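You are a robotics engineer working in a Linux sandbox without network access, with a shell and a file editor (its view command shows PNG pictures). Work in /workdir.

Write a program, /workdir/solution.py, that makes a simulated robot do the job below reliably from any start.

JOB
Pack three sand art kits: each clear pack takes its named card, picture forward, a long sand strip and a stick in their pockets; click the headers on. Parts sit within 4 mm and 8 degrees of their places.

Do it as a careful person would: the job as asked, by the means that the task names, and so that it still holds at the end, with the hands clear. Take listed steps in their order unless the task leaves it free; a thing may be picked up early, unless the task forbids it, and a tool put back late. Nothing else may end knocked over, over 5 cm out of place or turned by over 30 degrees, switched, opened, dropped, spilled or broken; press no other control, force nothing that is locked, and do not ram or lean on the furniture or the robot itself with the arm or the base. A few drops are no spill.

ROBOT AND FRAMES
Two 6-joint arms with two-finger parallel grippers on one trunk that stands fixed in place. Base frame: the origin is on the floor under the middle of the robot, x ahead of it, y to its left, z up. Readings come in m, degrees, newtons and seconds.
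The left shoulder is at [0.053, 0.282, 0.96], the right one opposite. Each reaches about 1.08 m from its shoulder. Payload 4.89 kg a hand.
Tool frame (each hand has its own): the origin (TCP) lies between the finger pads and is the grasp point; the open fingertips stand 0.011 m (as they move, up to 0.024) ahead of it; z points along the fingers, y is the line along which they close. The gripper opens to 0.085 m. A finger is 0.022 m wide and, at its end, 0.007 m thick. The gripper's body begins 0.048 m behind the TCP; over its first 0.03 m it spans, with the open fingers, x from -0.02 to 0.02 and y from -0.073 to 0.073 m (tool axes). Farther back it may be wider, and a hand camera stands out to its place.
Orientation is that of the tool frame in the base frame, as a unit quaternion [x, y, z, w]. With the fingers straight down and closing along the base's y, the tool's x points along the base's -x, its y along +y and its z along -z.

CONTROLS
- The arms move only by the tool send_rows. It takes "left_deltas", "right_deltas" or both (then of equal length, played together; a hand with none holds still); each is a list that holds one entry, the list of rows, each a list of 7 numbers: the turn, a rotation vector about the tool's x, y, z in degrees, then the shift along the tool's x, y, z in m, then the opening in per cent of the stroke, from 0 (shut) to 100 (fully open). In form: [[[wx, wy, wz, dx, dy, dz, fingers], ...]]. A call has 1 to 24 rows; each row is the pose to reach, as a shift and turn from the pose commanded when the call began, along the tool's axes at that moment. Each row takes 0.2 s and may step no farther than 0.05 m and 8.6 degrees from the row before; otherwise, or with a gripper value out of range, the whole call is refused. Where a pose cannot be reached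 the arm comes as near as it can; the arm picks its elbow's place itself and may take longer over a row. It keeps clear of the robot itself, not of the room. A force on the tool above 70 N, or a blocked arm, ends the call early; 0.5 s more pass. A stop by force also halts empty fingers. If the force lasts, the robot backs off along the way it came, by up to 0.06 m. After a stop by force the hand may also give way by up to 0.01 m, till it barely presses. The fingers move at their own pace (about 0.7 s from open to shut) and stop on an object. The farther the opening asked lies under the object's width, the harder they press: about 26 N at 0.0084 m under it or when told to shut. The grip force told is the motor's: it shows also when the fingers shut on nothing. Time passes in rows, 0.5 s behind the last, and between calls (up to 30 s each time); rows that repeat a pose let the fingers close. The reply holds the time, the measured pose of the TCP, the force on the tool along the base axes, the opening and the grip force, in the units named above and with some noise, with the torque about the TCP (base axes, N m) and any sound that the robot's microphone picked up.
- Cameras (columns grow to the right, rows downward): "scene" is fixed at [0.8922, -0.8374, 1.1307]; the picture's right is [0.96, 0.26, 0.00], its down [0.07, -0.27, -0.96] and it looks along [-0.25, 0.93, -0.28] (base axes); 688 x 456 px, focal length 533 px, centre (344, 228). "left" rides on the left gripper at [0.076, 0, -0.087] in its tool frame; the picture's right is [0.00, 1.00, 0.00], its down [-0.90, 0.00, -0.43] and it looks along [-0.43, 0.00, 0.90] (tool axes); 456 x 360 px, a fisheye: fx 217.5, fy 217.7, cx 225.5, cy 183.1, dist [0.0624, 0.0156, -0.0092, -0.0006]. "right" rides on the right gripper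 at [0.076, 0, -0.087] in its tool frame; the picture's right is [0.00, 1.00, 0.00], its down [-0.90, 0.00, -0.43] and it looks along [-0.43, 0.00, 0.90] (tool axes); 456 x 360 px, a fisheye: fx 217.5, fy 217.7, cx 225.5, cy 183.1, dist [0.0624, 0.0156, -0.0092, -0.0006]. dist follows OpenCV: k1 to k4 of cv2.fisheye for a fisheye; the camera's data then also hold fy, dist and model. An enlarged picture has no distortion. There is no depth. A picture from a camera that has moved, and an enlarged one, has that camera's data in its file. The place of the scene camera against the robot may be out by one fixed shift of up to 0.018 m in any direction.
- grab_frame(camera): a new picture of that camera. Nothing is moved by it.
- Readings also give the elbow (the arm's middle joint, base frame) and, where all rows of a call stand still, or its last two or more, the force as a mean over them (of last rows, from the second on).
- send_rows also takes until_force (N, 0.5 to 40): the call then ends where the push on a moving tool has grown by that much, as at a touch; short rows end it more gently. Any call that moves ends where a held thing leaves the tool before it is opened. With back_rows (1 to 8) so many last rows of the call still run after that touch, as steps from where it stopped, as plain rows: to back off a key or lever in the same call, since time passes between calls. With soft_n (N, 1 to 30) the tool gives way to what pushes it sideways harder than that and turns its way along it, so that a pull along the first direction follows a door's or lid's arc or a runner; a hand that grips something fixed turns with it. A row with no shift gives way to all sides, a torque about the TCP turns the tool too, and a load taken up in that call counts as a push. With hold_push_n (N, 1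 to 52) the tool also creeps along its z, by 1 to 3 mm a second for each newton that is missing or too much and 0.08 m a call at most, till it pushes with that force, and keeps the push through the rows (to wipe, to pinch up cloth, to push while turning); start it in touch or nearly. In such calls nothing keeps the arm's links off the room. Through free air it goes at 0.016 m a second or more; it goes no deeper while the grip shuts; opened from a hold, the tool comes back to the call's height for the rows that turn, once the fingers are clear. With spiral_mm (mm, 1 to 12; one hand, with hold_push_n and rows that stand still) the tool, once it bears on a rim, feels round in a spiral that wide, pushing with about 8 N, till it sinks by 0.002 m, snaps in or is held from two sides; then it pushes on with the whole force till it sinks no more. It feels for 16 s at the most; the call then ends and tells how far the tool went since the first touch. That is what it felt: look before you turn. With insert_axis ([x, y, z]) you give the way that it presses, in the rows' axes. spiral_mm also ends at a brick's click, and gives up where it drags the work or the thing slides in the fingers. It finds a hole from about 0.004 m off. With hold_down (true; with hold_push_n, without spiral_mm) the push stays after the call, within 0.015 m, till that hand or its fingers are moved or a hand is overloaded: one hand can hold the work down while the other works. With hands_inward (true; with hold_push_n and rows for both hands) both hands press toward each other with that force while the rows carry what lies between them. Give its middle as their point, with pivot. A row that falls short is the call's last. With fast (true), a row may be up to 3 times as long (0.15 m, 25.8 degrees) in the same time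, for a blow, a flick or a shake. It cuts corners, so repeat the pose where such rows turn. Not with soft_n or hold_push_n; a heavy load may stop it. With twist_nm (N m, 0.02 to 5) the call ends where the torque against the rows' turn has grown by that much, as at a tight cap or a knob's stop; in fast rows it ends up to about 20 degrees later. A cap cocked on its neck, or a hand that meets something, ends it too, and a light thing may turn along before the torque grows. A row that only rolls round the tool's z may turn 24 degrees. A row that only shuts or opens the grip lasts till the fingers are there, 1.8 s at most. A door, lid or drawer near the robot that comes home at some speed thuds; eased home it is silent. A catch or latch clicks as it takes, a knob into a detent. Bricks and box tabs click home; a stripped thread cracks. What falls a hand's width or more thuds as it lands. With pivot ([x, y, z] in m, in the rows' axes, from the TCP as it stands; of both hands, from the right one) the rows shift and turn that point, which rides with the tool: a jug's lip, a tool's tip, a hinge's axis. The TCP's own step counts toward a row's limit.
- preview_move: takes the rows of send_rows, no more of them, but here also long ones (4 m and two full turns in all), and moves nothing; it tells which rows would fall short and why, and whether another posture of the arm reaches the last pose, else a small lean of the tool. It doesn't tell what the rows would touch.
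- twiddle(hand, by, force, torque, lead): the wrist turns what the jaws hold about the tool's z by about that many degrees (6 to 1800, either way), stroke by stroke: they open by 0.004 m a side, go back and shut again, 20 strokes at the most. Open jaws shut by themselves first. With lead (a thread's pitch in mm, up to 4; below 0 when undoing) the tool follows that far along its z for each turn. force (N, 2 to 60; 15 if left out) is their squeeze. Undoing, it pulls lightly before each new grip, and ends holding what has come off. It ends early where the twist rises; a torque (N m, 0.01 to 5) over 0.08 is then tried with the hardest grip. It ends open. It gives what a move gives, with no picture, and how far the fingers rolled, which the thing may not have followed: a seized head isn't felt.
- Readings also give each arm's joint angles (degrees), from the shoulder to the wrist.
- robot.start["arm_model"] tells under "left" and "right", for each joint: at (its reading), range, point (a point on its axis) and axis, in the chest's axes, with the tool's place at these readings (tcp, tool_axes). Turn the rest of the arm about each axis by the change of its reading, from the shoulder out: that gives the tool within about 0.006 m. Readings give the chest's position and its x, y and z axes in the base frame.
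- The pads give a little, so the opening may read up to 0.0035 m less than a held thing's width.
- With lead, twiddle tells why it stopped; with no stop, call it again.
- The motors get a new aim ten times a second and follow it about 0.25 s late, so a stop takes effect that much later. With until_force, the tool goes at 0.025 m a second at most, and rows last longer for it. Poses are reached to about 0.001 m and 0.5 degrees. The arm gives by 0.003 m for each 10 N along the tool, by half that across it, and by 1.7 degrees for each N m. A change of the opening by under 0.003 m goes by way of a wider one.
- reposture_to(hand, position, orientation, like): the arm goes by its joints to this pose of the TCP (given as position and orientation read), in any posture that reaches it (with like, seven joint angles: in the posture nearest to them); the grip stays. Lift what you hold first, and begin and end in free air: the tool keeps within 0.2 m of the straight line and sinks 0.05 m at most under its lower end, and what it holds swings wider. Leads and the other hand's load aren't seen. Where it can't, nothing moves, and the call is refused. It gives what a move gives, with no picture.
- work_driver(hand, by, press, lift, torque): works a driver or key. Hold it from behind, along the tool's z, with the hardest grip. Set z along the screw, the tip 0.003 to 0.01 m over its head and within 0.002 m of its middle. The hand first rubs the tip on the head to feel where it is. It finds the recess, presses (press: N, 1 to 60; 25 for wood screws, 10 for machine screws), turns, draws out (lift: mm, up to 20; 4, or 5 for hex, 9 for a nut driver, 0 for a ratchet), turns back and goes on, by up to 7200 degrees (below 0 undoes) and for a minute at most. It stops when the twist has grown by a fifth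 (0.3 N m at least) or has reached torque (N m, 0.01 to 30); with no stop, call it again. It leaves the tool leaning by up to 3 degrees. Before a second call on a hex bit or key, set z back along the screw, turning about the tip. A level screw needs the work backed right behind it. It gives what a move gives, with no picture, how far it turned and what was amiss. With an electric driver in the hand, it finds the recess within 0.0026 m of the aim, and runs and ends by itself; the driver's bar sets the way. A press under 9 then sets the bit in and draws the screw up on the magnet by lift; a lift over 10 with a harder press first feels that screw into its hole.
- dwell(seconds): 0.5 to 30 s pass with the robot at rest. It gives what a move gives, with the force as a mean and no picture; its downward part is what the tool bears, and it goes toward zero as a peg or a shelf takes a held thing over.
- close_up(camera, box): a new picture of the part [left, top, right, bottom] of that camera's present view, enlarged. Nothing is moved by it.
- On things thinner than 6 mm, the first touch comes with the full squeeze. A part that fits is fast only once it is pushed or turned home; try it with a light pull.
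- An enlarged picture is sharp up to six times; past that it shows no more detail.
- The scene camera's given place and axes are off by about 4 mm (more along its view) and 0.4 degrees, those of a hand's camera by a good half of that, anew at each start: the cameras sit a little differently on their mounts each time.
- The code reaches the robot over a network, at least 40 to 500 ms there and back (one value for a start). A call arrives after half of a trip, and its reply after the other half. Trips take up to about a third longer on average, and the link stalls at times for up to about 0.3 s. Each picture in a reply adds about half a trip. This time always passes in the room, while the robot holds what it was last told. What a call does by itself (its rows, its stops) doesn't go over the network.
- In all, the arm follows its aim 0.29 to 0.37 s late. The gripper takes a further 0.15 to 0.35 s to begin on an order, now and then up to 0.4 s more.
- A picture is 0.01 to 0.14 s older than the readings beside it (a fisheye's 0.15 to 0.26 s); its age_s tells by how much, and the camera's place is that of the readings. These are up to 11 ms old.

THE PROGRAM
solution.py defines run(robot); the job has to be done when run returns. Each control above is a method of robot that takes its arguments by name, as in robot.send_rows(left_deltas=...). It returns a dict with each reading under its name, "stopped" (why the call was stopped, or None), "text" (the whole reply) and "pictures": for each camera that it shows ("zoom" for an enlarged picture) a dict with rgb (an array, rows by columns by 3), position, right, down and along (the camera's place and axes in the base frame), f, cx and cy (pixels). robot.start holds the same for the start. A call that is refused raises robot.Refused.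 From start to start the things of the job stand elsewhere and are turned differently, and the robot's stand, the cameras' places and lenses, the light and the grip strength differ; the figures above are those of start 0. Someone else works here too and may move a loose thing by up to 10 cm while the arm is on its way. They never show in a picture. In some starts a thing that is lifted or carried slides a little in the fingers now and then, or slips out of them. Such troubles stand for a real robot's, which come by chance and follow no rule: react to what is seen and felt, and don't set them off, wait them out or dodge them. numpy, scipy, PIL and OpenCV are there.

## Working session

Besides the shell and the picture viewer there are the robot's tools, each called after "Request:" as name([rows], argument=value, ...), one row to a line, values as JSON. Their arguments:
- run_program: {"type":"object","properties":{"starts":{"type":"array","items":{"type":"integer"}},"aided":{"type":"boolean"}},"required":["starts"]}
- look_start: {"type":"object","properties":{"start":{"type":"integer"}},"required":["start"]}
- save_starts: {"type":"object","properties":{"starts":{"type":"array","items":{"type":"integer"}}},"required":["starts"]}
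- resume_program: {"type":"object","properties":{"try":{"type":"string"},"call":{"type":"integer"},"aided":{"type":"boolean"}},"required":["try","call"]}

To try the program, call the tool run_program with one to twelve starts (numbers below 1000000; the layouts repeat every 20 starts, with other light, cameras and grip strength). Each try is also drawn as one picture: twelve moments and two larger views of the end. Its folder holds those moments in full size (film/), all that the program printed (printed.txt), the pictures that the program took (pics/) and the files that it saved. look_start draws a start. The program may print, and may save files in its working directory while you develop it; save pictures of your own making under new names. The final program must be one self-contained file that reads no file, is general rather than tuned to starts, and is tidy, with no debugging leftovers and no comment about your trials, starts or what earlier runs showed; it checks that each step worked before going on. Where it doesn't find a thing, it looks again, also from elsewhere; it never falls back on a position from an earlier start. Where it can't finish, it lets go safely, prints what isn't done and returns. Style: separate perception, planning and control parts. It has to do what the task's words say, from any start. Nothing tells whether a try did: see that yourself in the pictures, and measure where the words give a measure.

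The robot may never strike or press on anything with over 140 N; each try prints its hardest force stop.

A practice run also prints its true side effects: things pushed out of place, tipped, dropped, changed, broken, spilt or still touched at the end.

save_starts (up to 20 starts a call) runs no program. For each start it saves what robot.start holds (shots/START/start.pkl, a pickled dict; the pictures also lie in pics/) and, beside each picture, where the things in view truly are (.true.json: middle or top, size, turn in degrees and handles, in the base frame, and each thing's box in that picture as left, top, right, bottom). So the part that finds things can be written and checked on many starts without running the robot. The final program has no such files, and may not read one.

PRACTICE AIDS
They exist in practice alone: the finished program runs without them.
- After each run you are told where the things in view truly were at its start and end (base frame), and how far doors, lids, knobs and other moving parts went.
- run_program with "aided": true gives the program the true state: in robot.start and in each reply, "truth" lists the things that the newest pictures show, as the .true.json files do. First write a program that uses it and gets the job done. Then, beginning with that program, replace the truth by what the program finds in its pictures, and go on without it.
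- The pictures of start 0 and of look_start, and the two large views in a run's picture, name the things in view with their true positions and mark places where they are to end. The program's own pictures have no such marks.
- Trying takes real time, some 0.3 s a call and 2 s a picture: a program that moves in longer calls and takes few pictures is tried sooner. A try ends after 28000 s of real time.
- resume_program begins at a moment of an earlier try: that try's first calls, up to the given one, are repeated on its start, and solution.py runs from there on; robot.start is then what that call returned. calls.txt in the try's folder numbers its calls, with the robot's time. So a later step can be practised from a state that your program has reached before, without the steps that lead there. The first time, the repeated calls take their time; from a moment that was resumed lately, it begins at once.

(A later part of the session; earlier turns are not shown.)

```bash
cd /workdir/dev; cat src/0_geometry.py
```

```text
"""Pack three sand art kits: card, sand strip and stick into each clear pack, then the headers.

Lengths are in mm and angles in degrees; only the robot's own interface uses metres.
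The file has four parts: geometry and models, perception, planning, control.
"""
import itertools
from dataclasses import dataclass, replace

import cv2
import numpy as np
from scipy.spatial.transform import Rotation

# ======================================================================================
# Geometry and models
# ======================================================================================


class Pose:
    """A rigid placement: position p and rotation matrix R."""

    def __init__(self, p=(0, 0, 0), R=np.eye(3)):
        self.p, self.R = np.array(p, float), np.array(R, float)

    def __matmul__(self, other):
        if isinstance(other, Pose):
            return Pose(self @ other.p, self.R @ other.R)
        return np.asarray(other, float) @ self.R.T + self.p

    def inv(self):
        return Pose(-self.R.T @ self.p, self.R.T)

    def raised(self, height):
        return Pose(self.p + (0, 0, height), self.R)

    def back(self, distance):
        """A hand pose drawn back along its fingers."""
        return self @ Pose((0, 0, -distance))

    def coords(self):
        """The six numbers that place() takes."""
        return np.r_[self.p, Rotation.from_matrix(self.R).as_euler('xyz', degrees=True)]


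def place(x=0, y=0, z=0, roll=0, pitch=0, yaw=0):
    return Pose((x, y, z), Rotation.from_euler('xyz', (roll, pitch, yaw), degrees=True).as_matrix())


def turn_of(R):
    return Rotation.from_matrix(R).as_rotvec(degrees=True)


def near(a, b, shift, turn):
    return np.linalg.norm(a.p - b.p) < shift and np.linalg.norm(turn_of(a.R.T @ b.R)) < turn


def unit(v):
    return v / np.maximum(np.linalg.norm(v, axis=-1, keepdims=True), 1e-9)


def lattice(xs, ys, zs):
    return np.array(list(itertools.product(*map(np.atleast_1d, (xs, ys, zs)))), float)


def box(x, y, z):
    """A box as its lowest and highest corner; a single number is a width about zero."""
    return np.array([(-s / 2, s / 2) if np.isscalar(s) else s for s in (x, y, z)], float).T


def pierces(eye, points, corners, reach=np.inf):
    """For each point whether the ray from the eye through it meets a box; a reach of 1 ends at the point."""
    rays = points - eye
    crossings = (corners[:, None] - eye) / np.where(np.abs(rays) < 1e-9, 1e-9, rays)
    return crossings.min(0).max(-1) < np.minimum(crossings.max(0).min(-1), reach)


# The hand. Poses of a hand are those of its tool frame.
DOWN = Pose(R=np.diag([-1.0, 1.0, -1.0]))
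MOUNT = Pose((75.7, 0, -87.5), [[0, -0.9026, -0.4305], [1, 0, 0], [0, -0.4305, 0.9026]])
FINGER_REACH = 24.0      # shut fingertips, ahead of the tool's origin
STROKE = 85.0


def finger_reach(opening):
    return FINGER_REACH - 13 * (opening / STROKE) ** 3


def finger_boxes(opening):
    return [box(24, sorted((side * opening / 2, side * (opening / 2 + 24))), (-50, 24 - 0.15 * opening)) for side in (1, -1)]


def ramp(value, zero, one):
    return np.clip((value - zero) / (one - zero), 0, 1)


def hues(centre, spread, least, most=1.0):
    """A colour test that gives 0 to 1 from hue (degrees), saturation and value."""
    def test(hue, saturation, value):
        off = np.abs((hue - centre + 180) % 360 - 180)
        return (ramp(off, spread + 7, spread) * ramp(saturation, least - 0.12, least)
                * ramp(saturation, most + 0.12, most) * ramp(value, 0.06, 0.12))
    return test


def either(*tests):
    return lambda *hsv: np.max([test(*hsv) for test in tests], axis=0)


def other_than(test):
    return lambda *hsv: 1 - test(*hsv)


def pale(hue, saturation, value):
    return ramp(saturation, 0.36, 0.22) * ramp(value, 0.22, 0.36)


def cream(hue, saturation, value):
    """The back of a card: a shade warmer than the white around it."""
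    warmth = saturation * np.cos(np.radians(hue - 47))
    white = np.percentile(np.append(warmth[(saturation < 0.2) & (value > 0.4)], 0), 25)
    return ramp(warmth - white, 0.025, 0.05) * ramp(saturation, 0.3, 0.2) * ramp(value, 0.2, 0.3)


def sliver(hue, saturation, value):
    """A thin line of bamboo, even against wood."""
    ridge = cv2.morphologyEx(saturation * value, cv2.MORPH_TOPHAT, cv2.getStructuringElement(cv2.MORPH_ELLIPSE, (13, 13)))
    return ramp(ridge, 0.02, 0.08) * hues(36, 9, 0.3, 0.7)(hue, saturation, value)


WOOD = hues(33, 8, 0.36, 0.62)
BAMBOO = hues(36, 7, 0.38, 0.68)
LIME = hues(59, 9, 0.38, 0.62)
RED = hues(0, 11, 0.36)
HEADER_COLOURS = either(RED, hues(28, 24, 0.64))
PURPLE, BLUE, GREEN = hues(277, 22, 0.3), hues(222, 18, 0.35), hues(120, 28, 0.3)
YELLOW, PINK = hues(51, 7, 0.58), hues(353, 12, 0.4)
SAND_COLOURS = either(PURPLE, BLUE, GREEN, YELLOW, PINK)
EITHER_FACE = either(LIME, cream)
NOT_WOOD = other_than(WOOD)
PACKED_LIME, PACKED_BAMBOO = hues(59, 11, 0.22, 0.7), hues(35, 9, 0.25, 0.75)      # paler inside a pack


@dataclass(frozen=True, eq=False)
class Kind:
    """A sort of part. Its frame lies in the middle of its foot: x through it, y along it, z up."""
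    name: str
    boxes: tuple        # its shape
    colour: object
    probes: tuple       # (colour test, weight, points) that mark it out in a picture
    marks: tuple        # the same for a part that has fallen
    rest: float         # its pitch when it lies on the counter
    foot: float         # height of its foot over the counter while it waits
    play: tuple         # how far its waiting pose may differ from a rough find
    thickness: float    # between the finger pads
    bite: float         # how far below its top the fingertips hold it
    pocket: tuple       # where its foot ends up, in the frame of a pack

    @property
    def height(self):
        return max(b[1, 2] for b in self.boxes)

    @property
    def middle(self):
        return np.array((0, 0, self.height / 2))


CARD = Kind('card', (box(1, 77, (0, 118)),), LIME,
            ((LIME, 1.0, lattice(-5, (-33, -18, 18, 33), 112)),
             (LIME, 1.0, lattice(-3, (-33, 33), (35, 60, 85))),
             (LIME, -0.5, lattice(-4, (-45, 45), (50, 75, 100))),
             (LIME, -0.5, lattice(-6, (-25, 0, 25), 126))),
            ((EITHER_FACE, 1.0, lattice(0, (0, -34, -17, 17, 34), (59, 5, 23, 41, 77, 95, 113))),
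             (EITHER_FACE, -0.5, lattice(0, (-44, 44), range(5, 114, 18))),
             (EITHER_FACE, -0.5, lattice(0, range(-34, 35, 17), (-6, 124)))),
            rest=90, foot=5, play=(8, 6, 1.5, 1, 5, 12), thickness=1, bite=20, pocket=(5.4, 0, -121))
STRIP = Kind('strip', (box(1, 21.5, (0, 68)),), SAND_COLOURS,
             ((PURPLE, 0.8, lattice(0, (0, -6, 6), 61)),
              (BLUE, 0.7, lattice(0, (0, -6, 6), 47.5)),
              (GREEN, 0.5, lattice(0, (0, -6, 6), 34)),
              (SAND_COLOURS, -0.6, lattice(0, (-17, 17), (47, 61)))),
             (*((colour, 0.2, lattice(0, (0, -6, 6), (z, z - 3, z + 3)))
                for colour, z in ((GREEN, 34), (PURPLE, 61), (BLUE, 47.5), (YELLOW, 20.5), (PINK, 7))),
              (SAND_COLOURS, -0.5, lattice(0, (-14, 14), range(7, 62, 9)))),
             rest=90, foot=4, play=(6, 6, 1.5, 1, 2, 3), thickness=6, bite=18, pocket=(-2.7, 18.9, -71))
STRIP_PILLOWS = box(5.2, 18, (1, 67))
STICK = Kind('stick', (box(2.7, 2.7, (0, 90)),), BAMBOO,
             ((BAMBOO, 2.0, lattice(0, 0, (80, 72, 76, 84))),
              (BAMBOO, -1.2, lattice(0, (-6, 6), (72, 78, 84))),
              (BAMBOO, -0.6, lattice(0, 0, (95, 99)))),
             ((sliver, 1.0, lattice(0, 0, range(3, 88, 4))),
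              (sliver, -0.3, lattice(0, 0, (-8, -4, 94, 98)))),
             rest=90, foot=4, play=(6, 6, 0, 5, 5, 0), thickness=3, bite=20, pocket=(-2.7, -26.8, -93))
HEADER = Kind('header', (box(24, 91, (0, 10)), box(3, 80, (10, 42))), HEADER_COLOURS,
              ((RED, 1.0, lattice(0, (18, -18, -35, 35), 38)),
               (HEADER_COLOURS, 1.0, lattice((-9, 9), (-40, -20, 0, 20, 40), 6)),
               (HEADER_COLOURS, -0.5, lattice(0, (-54, 54), (0, 40))),
               (HEADER_COLOURS, -0.5, lattice((-21, 21), (-38, 0, 38), 0))),
              ((HEADER_COLOURS, 0.5, lattice(0, range(-36, 37, 12), (21, 14, 28))),
               (RED, 0.25, lattice(0, (-36, -24, -12, 12, 24, 36), (34, 39))),
               (RED, 0.25, lattice((-10, 10), range(-42, 43, 14), (2, 8))),
               (HEADER_COLOURS, -0.5, lattice(0, (-50, 50), (22, 30, 38))),
               (HEADER_COLOURS, -0.5, lattice(0, range(-36, 37, 12), (48, -14)))),
              rest=108, foot=0, play=(10, 16, 1.5, 0, 0, 14), thickness=3, bite=21, pocket=(0, 0, -8))

KINDS = (CARD, STRIP, STICK, HEADER)

# The stand. Its frame lies on its top face, under the middle pack; x points away from the labels.
PITCH = 97.0
PACK_OFFSETS = (PITCH, 0.0, -PITCH)
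STAND_HEIGHT = 27.0
COUNTER = box(3000, 3000, (-127, -STAND_HEIGHT))
STAND = box((-29, 33), 318, (-STAND_HEIGHT, 0))
LABELS = tuple(b + (0, y, 0) for y in PACK_OFFSETS
               for b in (box((-26.2, -8.2), 60, 0), box((-28.9, -28.9), 60, (-21.8, -3.8))))
LABEL_MARGIN = box((-29, -26), 318, (-4, 0))      # the thin line of wood between the upper and the lower labels
BETWEEN_LABELS = (48, -48, 40, -40, 57, -57, 138, -138, 152, -152)
ON_LABELS = [y + dy for y in PACK_OFFSETS for dy in (-23, 0, 23)]
STAND_PROBES = ((WOOD, 1.0, lattice(-17, BETWEEN_LABELS, 0)),
                (WOOD, 1.0, lattice(-29, BETWEEN_LABELS, -13)),
                (WOOD, -1.0, lattice(-17, ON_LABELS, 0)),
                (WOOD, -1.0, lattice(-29, ON_LABELS, -13)))

# The block that holds strips and sticks. Its frame lies at the foot of the middle strip.
BLOCK = box(160, (-60, 26), (-4, 18))
ROW_OF_STICKS = box(135, (-48, -40), (0, 92))

# A rail of the card rack, in the frame of the card that stands in it.
RAIL = box(15, 76, (-5, 16))

# A pack. Its frame lies in the middle of its rim's top face; it leans in the stand's slot.
PACK_IN_STAND = place(-3.4, 0, 104.8, pitch=-2)
PACK_ROCK_RADIUS = 116.0
RIM = box(18.4, 86, (-10, 0))
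PACKS = box(22, 282, (-126, 0))
BACK_BOARD = box((7.2, 9.2), 84, (-126, 0))

# How much ink (0 to 9) each cell of a coarse grid holds, on the stand's labels and on the cards.
LABEL_PRINTS = {
    'fish': '113543525452514311004611828432937400004842822283927400002400525552504200',
    'car': '111455215414654111002801117716529000002902267856675000000466261154216100',
    'deer': '164515543555346551290468531753164291290568421742166750176516664565442161'}
CARD_PRINTS = {
    'fish': '00000000000021001457651036657770411555405435955564344384467684000146843024637552',
    'car': '00004200000495100005487101634664274515605649332055664700363406300363366322265784',
    'deer': '00000033001000121550000095500000774554564155386300354643003546430026286312795456'}
```

```bash
cd /workdir/dev; cat src/1_perception.py
```

```text
# ======================================================================================
# Perception
# ======================================================================================


class View:
    """A picture with the pose of the hand and of the camera that took it."""

    def __init__(self, picture, tool, mount, balance):
        self.picture, self.tool, self.camera = picture, tool, tool @ mount
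        self.rgb = (picture['rgb'] * balance).astype(np.float32)
        self.size = np.array(self.rgb.shape[1::-1])
        self.maps = {}

    def project(self, points):
        """Pixel indices (column, row) of points in the base frame."""
        lens, local = self.picture, self.camera.inv() @ points
        if lens.get('model') == 'fisheye':
            radius = np.maximum(np.hypot(local[..., :1], local[..., 1:2]), 1e-9)
            angle = np.arctan2(radius, local[..., 2:])
            flat = local[..., :2] / radius * angle * np.polyval([*lens['dist'][::-1], 1], angle ** 2)
        else:
            flat = local[..., :2] / np.maximum(local[..., 2:], 1e-3)
        return flat * (lens['f'], lens.get('fy', lens['f'])) + (lens['cx'] - 0.5, lens['cy'] - 0.5)

    def square_around(self, points):
        """The smallest square of this picture that holds the points, as close_up takes it."""
        pixels = self.project(points)
        low, high = pixels.min(0), pixels.max(0)
        side = int(np.clip((high - low).max(), 76, self.size.min()))
        corner = np.clip((low + high - side) / 2, 0, self.size - side).astype(int)
        return [int(v) for v in (*corner, *(corner + side))]

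    def holds(self, pixels):
        return ((pixels > 2) & (pixels < self.size - 3)).all(-1)

    def colour_map(self, test):
        if test not in self.maps:
            hsv = cv2.cvtColor(cv2.GaussianBlur(self.rgb / 255, (0, 0), 0.6), cv2.COLOR_RGB2HSV)
            self.maps[test] = test(*cv2.split(hsv)).astype(np.float32)
        return self.maps[test]

    def share(self, test, points):
        """How well each of the points passes a colour test."""
        pixels = self.project(points)
        columns, rows = np.moveaxis(np.clip(pixels.round(), 0, self.size - 1).astype(int), -1, 0)
        return self.colour_map(test)[rows, columns] * self.holds(pixels)


def sample(image, pixels):
    return cv2.remap(image, pixels.astype(np.float32), None, cv2.INTER_LINEAR, borderMode=cv2.BORDER_REPLICATE)


def white_balance(view):
    """Gains that make the grey and white parts of a wide picture neutral."""
    pixels = view.picture['rgb'].reshape(-1, 3).astype(float)
    pixels = pixels[(pixels.min(1) > 70) & (pixels.max(1) < 245)]
    gains = np.ones(3)
    for limit in (0.25, 0.12, 0.08, 0.08):
        balanced = pixels * gains
        grey = pixels[np.ptp(balanced, axis=1) < limit * balanced.max(1)]
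        if len(grey) > 500:
            gains = np.median(grey[:, 1:2] / grey, axis=0)
    return gains


def scan(views, probes, spots, yaws, least=0.45):
    """Rough poses, best first, at which a pattern of colour probes fits the views."""
    test, _, points = probes[0]
    likely = spots[np.max([v.share(test, spots + points.mean(0)) for v in views], axis=0) > 0.2]
    found = []
    for yaw in yaws:
        turn = place(yaw=yaw)
        score = sum(weight * view.share(colour, likely[:, None] + turn @ offsets).mean(1)
                    for view in views for colour, weight, offsets in probes) / (2 * len(views))
        found += [(s - 1e-3 * abs(yaw), Pose(p, turn.R)) for s, p in zip(score[score > least], likely[score > least])]
    body = np.concatenate([offsets for _, weight, offsets in probes if weight > 0])
    claimed = [np.zeros(view.size[::-1], np.float32) for view in views]
    best = []
    for _, pose in sorted(found, key=lambda item: -item[0])[:4000]:
        pixels = [view.project(pose @ body) for view in views]
        if max(sample(mask, p[None]).mean() for mask, p in zip(claimed, pixels)) < 0.35:
            best.append(pose)
            for mask, p in zip(claimed, pixels):
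                hull = cv2.convexHull(p.round().astype(np.int32))
                cv2.fillConvexPoly(mask, hull, 1)
                cv2.polylines(mask, [hull], True, 1, 1 + mask.shape[0] // 60)
    return best


def outline(boxes, eye, spacing):
    """Points on the silhouette of boxes as seen from the eye, with their along and outward directions."""
    rows, axes = [], np.eye(3)
    for corners, along, (i, j) in itertools.product(boxes, range(3), lattice((0, 1), (0, 1), 0)[:, :2].astype(int)):
        a, b = (along + 1) % 3, (along + 2) % 3
        out_a, out_b = (2 * i - 1) * axes[a], (2 * j - 1) * axes[b]
        base = corners[i, a] * axes[a] + corners[j, b] * axes[b]
        if ((eye - base) @ out_a > 0) != ((eye - base) @ out_b > 0):
            low, high = corners[:, along]
            count = int(np.ceil((high - low) / spacing))
            rows += [(base + (low + (k + 0.5) / count * (high - low)) * axes[along], axes[along], out_a + out_b)
                     for k in range(count)]
    rows = np.array(rows)
    inner = np.any([pierces(eye, rows[:, 0] + 0.2 * rows[:, 2], corners) for corners in boxes], axis=0)
    return rows[~inner].transpose(1, 0, 2)


STEP = 0.5      # pixels between the samples of an edge profile


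def edge_profiles(view, boxes, pose, pivot, colour, keep, span):
    """Edge strength across a model's outline, and how far the outline moves with each coordinate."""
    eye = pose.inv() @ view.camera.p
    points, along, outward = outline(boxes, eye, 5 * np.linalg.norm(eye) / view.picture['f'])
    used = view.holds(view.project(pose @ points)) & keep(points)
    points, along, outward = points[used], along[used], outward[used]
    pixels = view.project(pose @ points)
    tangent = unit(view.project(pose @ (points + 0.1 * along)) - pixels)
    normal = tangent[:, ::-1] * (1, -1)
    normal *= np.sign(np.sum(normal * (view.project(pose @ (points + 0.1 * outward)) - pixels), 1, keepdims=True))
    motion = np.stack([np.sum(normal * (view.project(pose @ pivot @ place(*nudge) @ (points - pivot.p)) - pixels), 1)
                       for nudge in 0.01 * np.eye(6)], 1) / 0.01
    if not len(points):
        return np.zeros((0, 2 * span + 1)), np.zeros((0, 2 * span + 1)), motion
    across = pixels[:, None] + STEP * np.arange(-span, span + 1)[:, None] * normal[:, None]
    normal, tangent = normal[:, None], tangent[:, None]
    step = np.linalg.norm(sum(sample(view.rgb, across + normal + k * tangent) - sample(view.rgb, across - normal + k * tangent)
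                              for k in (-1.5, 0, 1.5)), axis=-1) / 3
    merit = np.ones_like(step)
    if colour:
        tint = view.colour_map(colour)
        merit = sample(tint, across - 2.2 * normal) * (1 - 0.75 * sample(tint, across + 2.2 * normal))
    return step, merit, motion


def search_edges(step, merit, motion, spans):
    """The change of pose within the spans that lays the most outline on edges."""
    strength = (merit * step / (step + 25)).astype(np.float32)
    rows, middle = np.arange(len(strength)), strength.shape[1] // 2
    cloud = np.random.default_rng(0).uniform(-1, 1, (3000, 6)) * spans
    cloud[0], best = 0, np.zeros(6)
    for scale in (1, 0.45, 0.2, 0.08):
        trials = np.clip(best + scale * cloud, -spans, spans)
        blur = max(0.6, 0.12 * scale * np.linalg.norm(motion * spans, axis=1).mean()) / STEP
        smooth = cv2.GaussianBlur(strength, (2 * int(3 * blur) + 1, 1), blur)
        columns = np.clip((trials @ motion.T / STEP).round().astype(int) + middle, 0, 2 * middle)
        best = trials[np.argmax(smooth[rows, columns].sum(1))]
    return best


def nearest_edges(step, merit):
    """For each profile the offset in pixels of the edge near its middle, and how much that edge counts."""
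    rows, middle = np.arange(len(step)), step.shape[1] // 2
    offsets = STEP * np.arange(-middle, middle + 1)
    peak = (step >= np.roll(step, 1, 1)) & (step > np.roll(step, -1, 1))
    peak[:, [0, 1, -2, -1]] = False
    worth = peak * merit * step / (step + 25)
    column = np.clip(np.argmax(worth * np.exp(-offsets ** 2 / 12), 1), 2, 2 * middle - 2)
    before, top, after = (step[rows, column + k] for k in (-2, 0, 2))
    bend = np.minimum(before - 2 * top + after, -1e-3)
    return offsets[column] + STEP * np.clip((before - after) / bend, -1, 1), worth[rows, column]


def fit(views, boxes, guess, spans, colour=None, keep=lambda points: np.ones(len(points), bool)):
    """Lay the outline of a model on the edges in the views.

    spans tells how far each coordinate of the guess may be off, in the guess's own frame; keep picks
    the outline points that are in sight. Gives the pose and the share of the outline that lies on edges.
    """
    spans, change = np.array(spans, float), np.zeros(6)
    points = outline(boxes, guess.inv() @ views[0].camera.p, 2)[0]
    pivot = Pose(points[keep(points)].mean(0))
    for reach in (1, 0.3, 0, 0, 0):
        pose = guess @ pivot @ place(*change) @ pivot.inv()
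        span = 9
        if reach:
            motion = np.concatenate([edge_profiles(v, boxes, pose, pivot, None, keep, 1)[2] for v in views])
            span += int(min(np.max(np.abs(motion) @ spans, initial=0) * reach, 150) / STEP)
        profiles = [edge_profiles(v, boxes, pose, pivot, colour, keep, span) for v in views]
        step, merit, motion = map(np.concatenate, zip(*profiles))
        if len(step) < 8:
            return guess, 0.0
        if reach:
            change += search_edges(step, merit, motion, spans * reach)
            continue
        offsets, worth = nearest_edges(step, merit)
        scaled, update = motion * spans, np.zeros(6)
        for _ in range(4):
            weights = worth / (1 + (offsets - scaled @ update) ** 2)
            update = np.linalg.solve(scaled.T * weights @ scaled + 6 * np.eye(6),
                                     scaled.T * weights @ offsets - 6 * change / np.maximum(spans, 1e-9))
        change += update * spans
    support = np.mean((worth > 0.15) & (np.abs(offsets - scaled @ update) < 1.6))
    return guess @ pivot @ place(*change) @ pivot.inv(), float(support)


def camera_mount(view, width):
    """Where the camera really sits on the hand, from the open finger pads in its picture; None if unclear."""
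    pads = [box(22, sorted((side * width / 2, side * (width / 2 + 7))), (-26, 11)) for side in (1, -1)]
    tool, support = fit([view], pads, view.tool, (6, 6, 6, 0, 0, 0), keep=lambda p: (p[:, 2] < 7) | (abs(p[:, 0]) < 7))
    return tool.inv() @ view.camera if support > 0.55 else None


def spot_stand(views):
    """Rough poses of the stand, anywhere within the arms' reach."""
    spots = lattice(np.arange(450, 1100, 7), np.arange(-600, 600, 7), np.arange(700, 900, 14))
    return scan(views, STAND_PROBES, spots, range(-18, 19, 6))


def measure_stand(view, rough):
    fits = (fit([view], LABELS, rough @ place(yaw=turn), (22, 14, 22, 0, 0, 4), NOT_WOOD) for turn in (0, -6, 6, -12, 12))
    return next((stand for stand, support in fits if support > 0.7), None)


def spot_parts(views, kind, stand, centre=(780, 0), reach=(340, 700), spacing=4):
    """Rough poses of the parts of a kind that wait on the counter about the centre."""
    xs, ys = (np.arange(c - r, c + r, spacing) for c, r in zip(centre, reach))
    yaw = stand.coords()[5]
    yaws = {HEADER: range(-90, 90, 10), CARD: (yaw - 15, yaw, yaw + 15)}.get(kind, (yaw,))
    return scan(views, kind.probes, lattice(xs, ys, stand.p[2] - STAND_HEIGHT + kind.foot), yaws)


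def measure_parts(views, kind, roughs):
    """The exact poses of the cards, strips or sticks in a rack that the views bear out, the clearest first."""
    fits = [fit(views, kind.boxes, rough, kind.play, kind.colour, lambda p: p[:, 2] >= 24) for rough in roughs[:8]]

    def distinct(a, b):     # neither the same place nor the same line of sight
        rays = [[unit((pose @ (0, 0, 0.7 * kind.height) - view.camera.p)[:2]) for pose in (a, b)] for view in views]
        return np.linalg.norm(a.p - b.p) > 12 and all(np.linalg.norm(p - q) > 0.01 for p, q in rays)

    found = []
    for pose, support in sorted(fits, key=lambda item: -item[1]):
        if support > 0.55 and all(distinct(pose, other) for other in found):
            found.append(pose)
    return found


def in_sight(view, points, blockers):
    """For each point whether none of the blockers (pose, box) hides it."""
    hidden = [pierces(pose.inv() @ view.camera.p, pose.inv() @ points, corners, 1) for pose, corners in blockers]
    return ~np.any(hidden, axis=0)


def measure_header(view, rough, blockers):
    """The exact pose of a header that stands on the counter near a rough find; None if none does."""
    nearby = np.arange(-45, 46, 3)
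    fits = []
    for guess in (rough, *scan([view], HEADER.probes, rough.p + lattice(nearby, nearby, 0), range(-90, 90, 6))[:2]):
        def keep(points):
            return in_sight(view, guess @ points, blockers)
        if keep(outline(HEADER.boxes, guess.inv() @ view.camera.p, 3)[0]).mean() > 0.45:
            fits.append(fit([view], HEADER.boxes, guess, HEADER.play, HEADER.colour, keep))
    seen, support = max(fits, key=lambda item: item[1], default=(None, 0))
    return seen if support > 0.65 else None


def tumbled(kind, count, rng):
    """Turns that a fallen part may have: most lie at rest, some lean."""
    def mostly_none(spread):
        return rng.uniform(-spread, spread, count) * (rng.random(count) < 0.4)
    angles = np.c_[rng.uniform(0, 360, count), kind.rest + mostly_none(90), mostly_none(90)]
    return Rotation.from_euler('ZYZ', angles, degrees=True)


def spot_fallen(views, kind, centre, reach, least):
    """Rough poses, best first, of the parts of a kind that lie or lean in any way about the centre."""
    rng, spacing = np.random.default_rng(0), 2 if kind is STICK else 3
    sides = np.arange(-reach, reach, spacing)
    spots = centre + lattice(sides, sides, np.arange(-15, 1.5 * reach, spacing))
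    spots = spots[sum(view.share(kind.marks[0][0], spots) for view in views) > 0.6 * len(views)]
    if not len(spots):
        return []

    def scores(places, turns):
        axes = turns.as_matrix().transpose(0, 2, 1)
        return sum(weight * view.share(test, places[:, None] + (points - kind.middle) @ axes).mean(1)
                   for view in views for test, weight, points in kind.marks) / len(views)

    places, turns = rng.choice(spots, 25000), tumbled(kind, 25000, rng)
    best = np.argsort(-scores(places, turns))[:150]
    for step in np.geomspace(7, 0.3, 14):       # each guess climbs on by itself, with 30 tries a step
        parents = np.repeat(best, 30)
        jolts = step * rng.normal(size=(len(parents), 6)) * rng.random((len(parents), 1))
        jolts[::30] = 0
        places, turns = places[parents] + jolts[:, :3], Rotation.from_rotvec(2 * jolts[:, 3:], degrees=True) * turns[parents]
        score = scores(places, turns)
        best = 30 * np.arange(len(best)) + score.reshape(-1, 30).argmax(1)
    found = []
    for k in sorted(best, key=lambda k: -score[k]):
        if score[k] > least and all(np.linalg.norm(places[k] - pose @ kind.middle) > 0.4 * kind.height for pose in found):
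            found.append(Pose(places[k], turns[k].as_matrix()) @ Pose(-kind.middle))
    return found


def levelled(kind, part):
    """The pose of a fallen part, made to lie exactly level where it nearly does."""
    yaw, pitch, spin = Rotation.from_matrix(part.R).as_euler('ZYZ', degrees=True)
    if abs(pitch - kind.rest) < (2.5 if kind is CARD else 5):
        pitch = kind.rest
    if kind is STICK or abs(spin - 90 * round(spin / 90)) < (2.5 if kind is CARD else 12):
        spin = 0 if kind is STICK else 90 * round(spin / 90)
    turn = Rotation.from_euler('ZYZ', (yaw, pitch, spin), degrees=True).as_matrix()
    return Pose(part @ kind.middle, turn) @ Pose(-kind.middle)


def measure_fallen(views, kind, rough):
    """The exact pose of a fallen part near a rough find; None if the views do not bear it out."""
    spans = (3, 3, 1, 4, 4, 0) if kind is STICK else (4, 4, 4, 5, 8, 8)
    seen, support = fit(views, kind.boxes, rough, spans, EITHER_FACE if kind is CARD else kind.colour)
    return levelled(kind, seen) if support > (0.35 if kind is STRIP else 0.5) else None


def ink(view, corner, across, down, cells):
    """How dark the print is in each cell of a flat patch, with zero mean and unit length."""
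    fine = 10 * np.array(cells)
    a, b = np.meshgrid(*((np.arange(n) + 0.5) / n for n in fine))
    patch = sample(view.rgb, view.project(corner + a[..., None] * across + b[..., None] * down))[..., :2].sum(-1)
    paper = cv2.morphologyEx(patch, cv2.MORPH_CLOSE, np.ones((15, 15), np.uint8))
    cell = cv2.resize(1 - patch / np.maximum(paper, 1), cells, interpolation=cv2.INTER_AREA).ravel()
    return unit(cell - cell.mean())


def label_ink(view, stand, offset):
    return ink(view, stand @ (-9.7, offset + 27, 0), stand.R @ (0, -54, 0), stand.R @ (-15, 0, 0), (18, 4))


def card_ink(view, card):
    return ink(view, card @ (-0.5, 34, 113), card.R @ (0, -68, 0), card.R @ (0, 0, -87), (8, 10))


def likeness(seen, known):
    """How well the ink seen matches each of the known prints, up to 1."""
    digits = {name: np.array(list(text), float) for name, text in known.items()}
    return {name: seen @ unit(d - d.mean()) for name, d in digits.items()}


def name_prints(inks, known):
    """A different name for each print, from the known ones; None unless every match is clear."""
    match = [likeness(seen, known) for seen in inks]
    names = [max(scores, key=scores.get) for scores in match]
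    clear = all(scores[name] > 0.5 for scores, name in zip(match, names))
    return names if clear and len(set(names)) == len(names) else None


def read_card(views, card):
    """The name of a card that may be turned any way, and its pose the right way round; None if unclear."""
    readings = []
    for view in views:
        seen, _ = fit([view], CARD.boxes, card, (4, 3, 5, 3, 4, 2), EITHER_FACE)
        for yaw, roll in itertools.product((0, 180), repeat=2):
            turn = Pose(CARD.middle) @ place(roll=roll, yaw=yaw) @ Pose(-CARD.middle)
            if ((seen @ turn).inv() @ view.camera.p)[0] < 0:
                readings += [(match, name, card @ turn) for name, match in likeness(card_ink(view, seen @ turn), CARD_PRINTS).items()]
    match, name, card = max(readings, key=lambda reading: reading[0])
    return (name, card) if match > 0.5 else None


def measure_pack(view, pack):
    """From above: the pack's place across its slot, by the white back boards' top edge; None if unclear."""
    boards = [BACK_BOARD + (0, y, 0) for y in PACK_OFFSETS]
    seen, support = fit([view], boards, pack, (10, 0, 0, 0, 0, 0.6), NOT_WOOD,
                        lambda p: (p[:, 2] == 0) & (p[:, 0] == BACK_BOARD[1, 0]))
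    return seen if support > 0.15 else None


def measure_across(view, kind, part):
    """From the holding hand: a held part's pose, put right in the direction in which the fingers close."""
    spans = {HEADER: (2, 0, 0, 0, 0, 1.5), CARD: (1.5, 0, 0, 0, 1, 0)}.get(kind, (1.5, 0, 0, 0, 0, 0))
    boxes = (STRIP_PILLOWS,) if kind is STRIP else kind.boxes
    seen, support = fit([view], boxes, part, spans, kind.colour, lambda p: p[:, 2] < 0.55 * kind.height)
    return seen if support > 0.2 else part


def measure_rim(view, pack):
    """From the front: the pack's place along its slot and its height; None if unclear."""
    seen, support = fit([view], [RIM + (0, y, 0) for y in PACK_OFFSETS], pack, (1.5, 4, 3, 0.3, 0, 0), pale)
    return seen if support > 0.3 else None


def measure_along(view, kind, part):
    """From the front: a held part's pose, put right in the plane of the finger pads; None if it is not there."""
    seen, support = fit([view], kind.boxes, part, (0, 12, 14, 12, 0, 0), kind.colour,
                        lambda p: p[:, 2] < kind.height - kind.bite - 6)
    if support < 0.3:
        return None
    if kind in (STRIP, STICK):      # their outlines tell little of their height: see where the foot's colour ends
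        heights = np.arange(-38, 38, 0.25)
        shares = view.share(PINK if kind is STRIP else BAMBOO, seen @ lattice(0, 0, heights))
        rise = np.correlate(shares, np.repeat((-1, 1), 32)) / 32
        seen = seen @ place(z=heights[32 + np.argmax(rise)] - 0.9) if rise.max() > 0.3 else None
    return seen


def best_line(view, test, pose, line, direction):
    """The greatest share of a colour along a line of points that may be a little off in one direction."""
    shifts = np.arange(-3.5, 3.6, 0.25)[:, None, None] * direction
    return view.share(test, pose @ (line + shifts)).mean(1).max()


def is_in_place(front, above, kind, seat):
    """Whether a part shows at its place in a pack."""
    if kind is CARD:
        return best_line(above, PACKED_LIME, seat, lattice(0, range(-30, 31, 3), kind.height), (1, 0, 0)) > 0.6
    if kind is STRIP:
        return np.mean([front.share(test, seat @ points).mean() for test, weight, points in kind.probes if weight > 0]) > 0.5
    if kind is STICK:
        return best_line(front, PACKED_BAMBOO, seat, lattice(0, 0, range(45, 80, 3)), (0, 1, 0)) > 0.6
    seen, support = fit([front], kind.boxes, seat, (0, 4, 6, 6, 0, 0), kind.colour)
    return support > 0.4 and near(seen, seat, 2.5, 1.5)


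def sticks_out(front, kind, seat):
    """Whether the top of a part shows over the rim."""
    over_rim = lattice(0, 0, np.arange(1.5, 4, 0.5) - kind.pocket[2] + 10 * (kind is HEADER))
    return best_line(front, PURPLE if kind is STRIP else kind.colour, seat, over_rim, (0, 1, 0)) > 0.5
```

```bash
cd /workdir/dev; cat src/2_planning.py
```

```text
# ======================================================================================
# Planning
# ======================================================================================


def heading(tool):
    """How far a hand is turned about the vertical from DOWN."""
    _, _, z, w = Rotation.from_matrix(tool.R @ DOWN.R.T).as_quat(canonical=True)
    return np.degrees(2 * np.arctan2(z, w))


def glide(start, goal, shift, turn):
    """Even steps from start to goal, turning the way that does not wind up the wrist."""
    a, b = heading(start), heading(goal)
    swing = place(yaw=-a).R @ start.R
    change = turn_of(swing.T @ place(yaw=-b).R @ goal.R)
    count = max(np.linalg.norm(goal.p - start.p) / shift, (abs(b - a) + np.linalg.norm(change)) / turn, 1)
    return [Pose(start.p + t * (goal.p - start.p),
                 place(yaw=a + t * (b - a)).R @ swing @ Rotation.from_rotvec(t * change, degrees=True).as_matrix())
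            for t in np.linspace(0, 1, int(np.ceil(count)) + 1)[1:]]


def viewpoint(target, distance, elevation, azimuth):
    """The hand pose whose camera looks at the target from that far, that high and along that heading."""
    frame = Pose(target, place(pitch=elevation, yaw=azimuth).R)
    return frame @ Pose((-distance, 0, 0), [[0, 0, 1], [1, 0, 0], [0, 1, 0]]) @ MOUNT.inv()


def overviews(sign):
    """Hand poses for a wide look over the counter, the usual one first."""
    return [viewpoint((x, sign * y, 760), *how, sign * azimuth) for x, y, how, azimuth in (
        (950, 230, (630, 44), 0), (860, 100, (440, 68), -45), (860, 420, (480, 60), 10), (850, -80, (440, 66), -65))]


def parking(sign):
    return viewpoint((830, 400 * sign, 760), 540, 52, 0)


def shoulder(sign):
    return np.array((60, 420 * sign, 960))


def posture(tool, sign):
    """For a hand pose: the bearing of the arm's plane, and the two joints that link the forearm to the hand."""
    wrist = tool.back(242).p
    x, y, _ = wrist - shoulder(sign)
    bearing = np.degrees(np.arctan2(y, x) + sign * np.arcsin(127 / np.hypot(x, y)))
    ahead, aside, _ = place(yaw=bearing).R.T
    link = unit(np.cross(tool.R[:, 2], aside))
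    joint = wrist - 100 * link * np.sign(link @ ahead)
    return bearing, joint, joint + 127 * sign * aside


def within_reach(tool, sign):
    """Whether an arm can hold its hand there with some stretch and some wrist turn to spare."""
    bearing, _, forearm_end = posture(tool, sign)
    return np.linalg.norm(forearm_end - shoulder(sign)) < 800 and abs(bearing - heading(tool)) < 160


# The nearly shut hand as balls in its own frame: x, y, z, radius.
HAND = np.array([(x, s * y, z, r) for s in (1, -1) for x, y, z, r in (
    (7, 9, 20, 4), (-7, 9, 20, 4), (5, 11, 11, 7), (-5, 11, 11, 7), (0, 13, 0, 12), (0, 17, -20, 14),
    (0, 33, -42, 18), (0, 42, -62, 21), (0, 15, -80, 36), (0, 0, -115, 44), (0, 0, -160, 48), (0, 0, -205, 52),
    (0, 0, -245, 62), (50, 0, -108, 24), (78, 8, -96, 22))])


def clearance(balls, obstacles):
    """The least gap between balls (x, y, z, radius) and obstacles (pose, box)."""
    gaps = []
    for pose, corners in obstacles:
        local = pose.inv() @ balls[:, :3]
        gaps.append(np.min(np.linalg.norm(local - np.clip(local, *corners), axis=1) - balls[:, 3]))
    return min(gaps, default=np.inf)


def hand_balls(tools, opening=11):
    x, y, z, radius = HAND.T
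    moving = ramp(z, -75, -20)
    centres = np.c_[x, y + np.sign(y) * moving * (opening - 11) / 2, z - moving * (FINGER_REACH - finger_reach(opening))]
    return np.concatenate([np.c_[tool @ centres, radius] for tool in tools])


def gap_between(balls, others):
    return np.min(np.linalg.norm(balls[:, None, :3] - others[:, :3], axis=-1) - balls[:, 3:] - others[:, 3])


def lies_within(kind, part, pose, corners, margin):
    """Whether the middle stretch of a part's axis is inside a box, give or take the margin."""
    points = part @ lattice(0, 0, np.array((0.3, 0.7)) * kind.height)
    return all(clearance(np.r_[point, 0][None], [(pose, corners)]) < margin for point in points)


def search_spots(stand, origin):
    """Places on the counter whose surroundings together cover the work area, the nearest to the origin first."""
    spots = stand @ lattice((-60, 100, 250), np.arange(-600, 500, 150), -STAND_HEIGHT)
    return sorted(spots, key=lambda spot: np.linalg.norm((spot - origin)[:2] * (1.5, 1)))


def vantage_points(target, sign, blockers):
    """Three hand poses, far apart, from which the camera has the clearest look down at the target."""
    def view_of(tool):
        eye, ring = (tool @ MOUNT).p, target + lattice((-15, 15), (-15, 15), 8)
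        return np.sum(~np.any([pierces(pose.inv() @ eye, pose.inv() @ ring, corners, 1) for pose, corners in blockers], axis=0))

    def spread(tool):
        return min(np.linalg.norm((tool @ MOUNT).p - (other @ MOUNT).p) for other in chosen) - 0.5 * abs(heading(tool))

    tools = [viewpoint(target, 340, elevation, azimuth)
             for elevation in (80, 62, 48) for azimuth in sorted(range(-120, 121, 20), key=abs)]
    tools = sorted((tool for tool in tools if within_reach(tool, sign)), key=view_of, reverse=True)
    tools = [tool for tool in tools if view_of(tool) >= view_of(tools[:3][-1])]
    chosen = tools[:1]
    while len(chosen) < min(3, len(tools)):
        chosen.append(max(tools, key=spread))
    return sorted(chosen, key=heading)


def pocket_pose(pack, kind, index, height, across=0.0, along=0.0):
    """The pose of a part that stands in line with its pocket, its foot that high over the rim."""
    return pack @ place(kind.pocket[0] + across, kind.pocket[1] + PACK_OFFSETS[index] + along, height)


def waiting_pose(pack, kind, index):
    """Where a part is held to be measured: over the rim's front, so that the back boards show behind it."""
    return pocket_pose(pack, kind, index, 25, -13 - kind.pocket[0])


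def front_viewpoint(pack, index, distance=225, elevation=0):
    return viewpoint(pack @ (0, PACK_OFFSETS[index], -7), distance, elevation, pack.coords()[5])


def pushing_pose(pack, kind, index, tool):
    """Where a shut hand, turned as it is, has its lower fingertip corner on the top of a part that is home."""
    top = pocket_pose(pack, kind, index, max(kind.pocket[2] + kind.height, 0)).p
    corners = lattice((-11, 11), 0, FINGER_REACH) @ tool.R.T
    return Pose(top - corners[np.argmin(corners[:, 2])], tool.R)


def with_lean(pack, stand):
    """The pack's pose with the lean that goes with the place of its rim."""
    coords = (stand.inv() @ pack).coords()
    rocked = np.degrees((coords[0] - PACK_IN_STAND.p[0]) / PACK_ROCK_RADIUS)
    coords[4] = np.clip(PACK_IN_STAND.coords()[4] + rocked, -2, 2)
    return stand @ place(*coords)


@dataclass
class Pick:
    hold: Pose          # the hand in the part's frame
    grasp: Pose
    hover: Pose
    way: tuple          # hand poses up to the height at which the part is carried
    width: float        # of the part between the pads
    opening: float      # of the fingers before they shut
    cost: float = 0

    def moved(self, change):
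        return replace(self, grasp=change @ self.grasp, hover=change @ self.hover, way=tuple(change @ tool for tool in self.way))


def top_hold(kind, sign, tilt, offset, bite):
    """The hand in the frame of a part that it holds by the top, tilted towards its own arm."""
    return place(0, offset, kind.height - bite, roll=-sign * tilt) @ place(yaw=-90 * sign) @ DOWN.back(FINGER_REACH)


def grasp_choices(kind):
    """Ways to take a part, the plainest first: cost, flip, tilt in the pads' plane, offset, bite, lean, retreat."""
    ranges = (0,) if kind is CARD else (0, 180), range(0, 41, 5), (0,), (kind.bite,), (0,), (0, 50)
    if kind is HEADER:
        ranges = (0, 180), range(-25, 46, 5), (0, 14, -14, 26, -26, 33, -33), (kind.bite, 13), (0, 15, -15), (0, 50, 100)
    return sorted((abs(tilt - 5) + 1.5 * abs(offset) + 2 * (kind.bite - bite) + 4 * abs(lean) + 0.2 * retreat,
                   flip, tilt, offset, bite, lean, retreat)
                  for flip, tilt, offset, bite, lean, retreat in itertools.product(*ranges))


def plan_pick(kind, part, sign, goals, carry_height, obstacles):
    """The simplest grasp that takes a part from where it waits and can hold it at the goals; None if none."""
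    opening = 13 if kind is HEADER else kind.thickness + 22
    if abs(part.coords()[4]) < 6:
        part = part @ place(z=10, pitch=-part.coords()[4]) @ place(z=-10)     # upright in its slot
    for cost, flip, tilt, offset, bite, lean, retreat in grasp_choices(kind):
        hold, tips = top_hold(kind, sign, tilt, offset, bite), place(0, offset, kind.height - bite)
        grasp = part @ place(yaw=flip) @ tips @ place(pitch=lean) @ tips.inv() @ hold
        if clearance(hand_balls([grasp], opening), obstacles) < 2:
            continue
        lift = grasp.raised(50)
        homeward = unit((shoulder(sign) - grasp.p) * (1, 1, 0))
        top = Pose(grasp.p + retreat * homeward, grasp.R).raised(carry_height - part.p[2])
        if not all(within_reach(tool, sign) for tool in (grasp, lift, top, *(goal @ hold for goal in goals))):
            continue
        tools = glide(grasp, lift, 13, 5) + glide(lift, top, 25, 5)
        feet = [(*foot, 10) for tool in tools[3:] for foot in tool @ hold.inv() @ lattice(0, (-36, 0, 36), 12) if kind is HEADER]
        if clearance(np.array([*hand_balls(tools), *feet]), obstacles) > 2:
            return Pick(hold, grasp, grasp.raised(bite + 20), (lift, top), kind.thickness, opening, cost)
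    return None


def pinch_choices(kind):
    """Places to pinch a fallen part that leave its top free: cost, fingertips in the part's frame, width, opening."""
    if kind is HEADER:
        return [(0, place(yaw=side) @ place(-2, y, 5, pitch=90) @ place(yaw=90), 10, 22) for side in (0, 180) for y in (32, -32)]
    heights, across = {CARD: ((59, 45, 73, 30, 88), ((0, 77, STROKE), (180, 77, STROKE))),
                       STRIP: ((22, 12, 32), ((0, 23, 35), (180, 23, 35), (90, 6, 20), (270, 6, 20))),
                       STICK: ((35, 48, 22, 10), ((0, 3, 12), (180, 3, 12)))}[kind]
    return [(4 * rank, place(z=z, yaw=side) @ place(pitch=90), width, opening)
            for rank, z in enumerate(heights) for side, width, opening in across]


def plan_pinches(kind, part, sign, carry_height, obstacles):
    """Every way in which a hand can pinch a fallen part."""
    poses = [part] + [part @ place(z=kind.height, roll=180)] * (kind is STICK)
    for pose, (cost, tips, width, opening), tilt, flip in itertools.product(
            poses, pinch_choices(kind), (0, 10, -10, 20, -20, 30, -30), (0, 180)):
        hold = (tips @ place(pitch=tilt) @ place(yaw=flip)).back(finger_reach(opening))
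        grasp = pose @ hold
        slope = np.degrees(np.arccos(np.clip(-grasp.R[2, 2], -1, 1)))
        hover = grasp.back(30)
        top = Pose((*hover.p[:2], carry_height), hover.R)
        if slope > 75 or not all(within_reach(tool, sign) for tool in (grasp, hover, top)):
            continue
        hand = hand_balls([grasp.back(5 + 0.2 * abs(tilt))] + glide(hover, top, 25, 5), opening)
        if clearance(np.r_[hand, [(*joint, 65) for joint in posture(grasp, sign)[1:]]], obstacles) > 0:
            cost += abs(tilt) + 0.3 * slope + 0.03 * abs(heading(grasp))
            yield Pick(hold, grasp, hover, (hover, top), width, opening, cost)


def showing_poses(spot, sign, azimuth):
    """A hand that holds a card up at the spot, and the other hand looking at the card's far side."""
    return place(*spot, pitch=-70, yaw=-sign * azimuth) @ DOWN, viewpoint(spot, 270, 12, 90 * sign)


def plan_handover(kind, spot, pinch, sign, goals):
    """The pose in which one hand offers a pinched part, and how the other hand takes it by its top; None if none."""
    opening = kind.thickness + (18 if kind is HEADER else 34)
    offsets = (14, -14) if kind is HEADER else (0,)
    facing = place(yaw=-np.degrees(np.arctan2(pinch.hold.R[1, 2], pinch.hold.R[0, 2]))) @ Pose(-kind.middle)
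    for tilt, lean, azimuth, flip, offset in itertools.product(
            range(5, 41, 5), (20, 0, 35), (90, 70, 50, 110, 130), (0,) if kind is CARD else (0, 180), offsets):
        hold = top_hold(kind, -sign, tilt, offset, kind.bite)
        part = place(*spot, pitch=-lean) @ place(pitch=45, yaw=-sign * azimuth) @ facing
        offer, grasp = part @ pinch.hold, part @ place(yaw=flip) @ hold
        way = (grasp.back(130), goals[0].raised(50) @ hold)
        if (within_reach(offer, sign) and max(offer.R[2, 2], grasp.R[2, 2]) < -0.3
                and all(within_reach(tool, -sign) for tool in (grasp, *way, *(goal @ hold for goal in goals)))
                and gap_between(hand_balls([offer], pinch.opening), hand_balls([grasp], opening)) > 5):
            return offer, Pick(hold, grasp, grasp.back(45), way, kind.thickness, opening)
    return None
```

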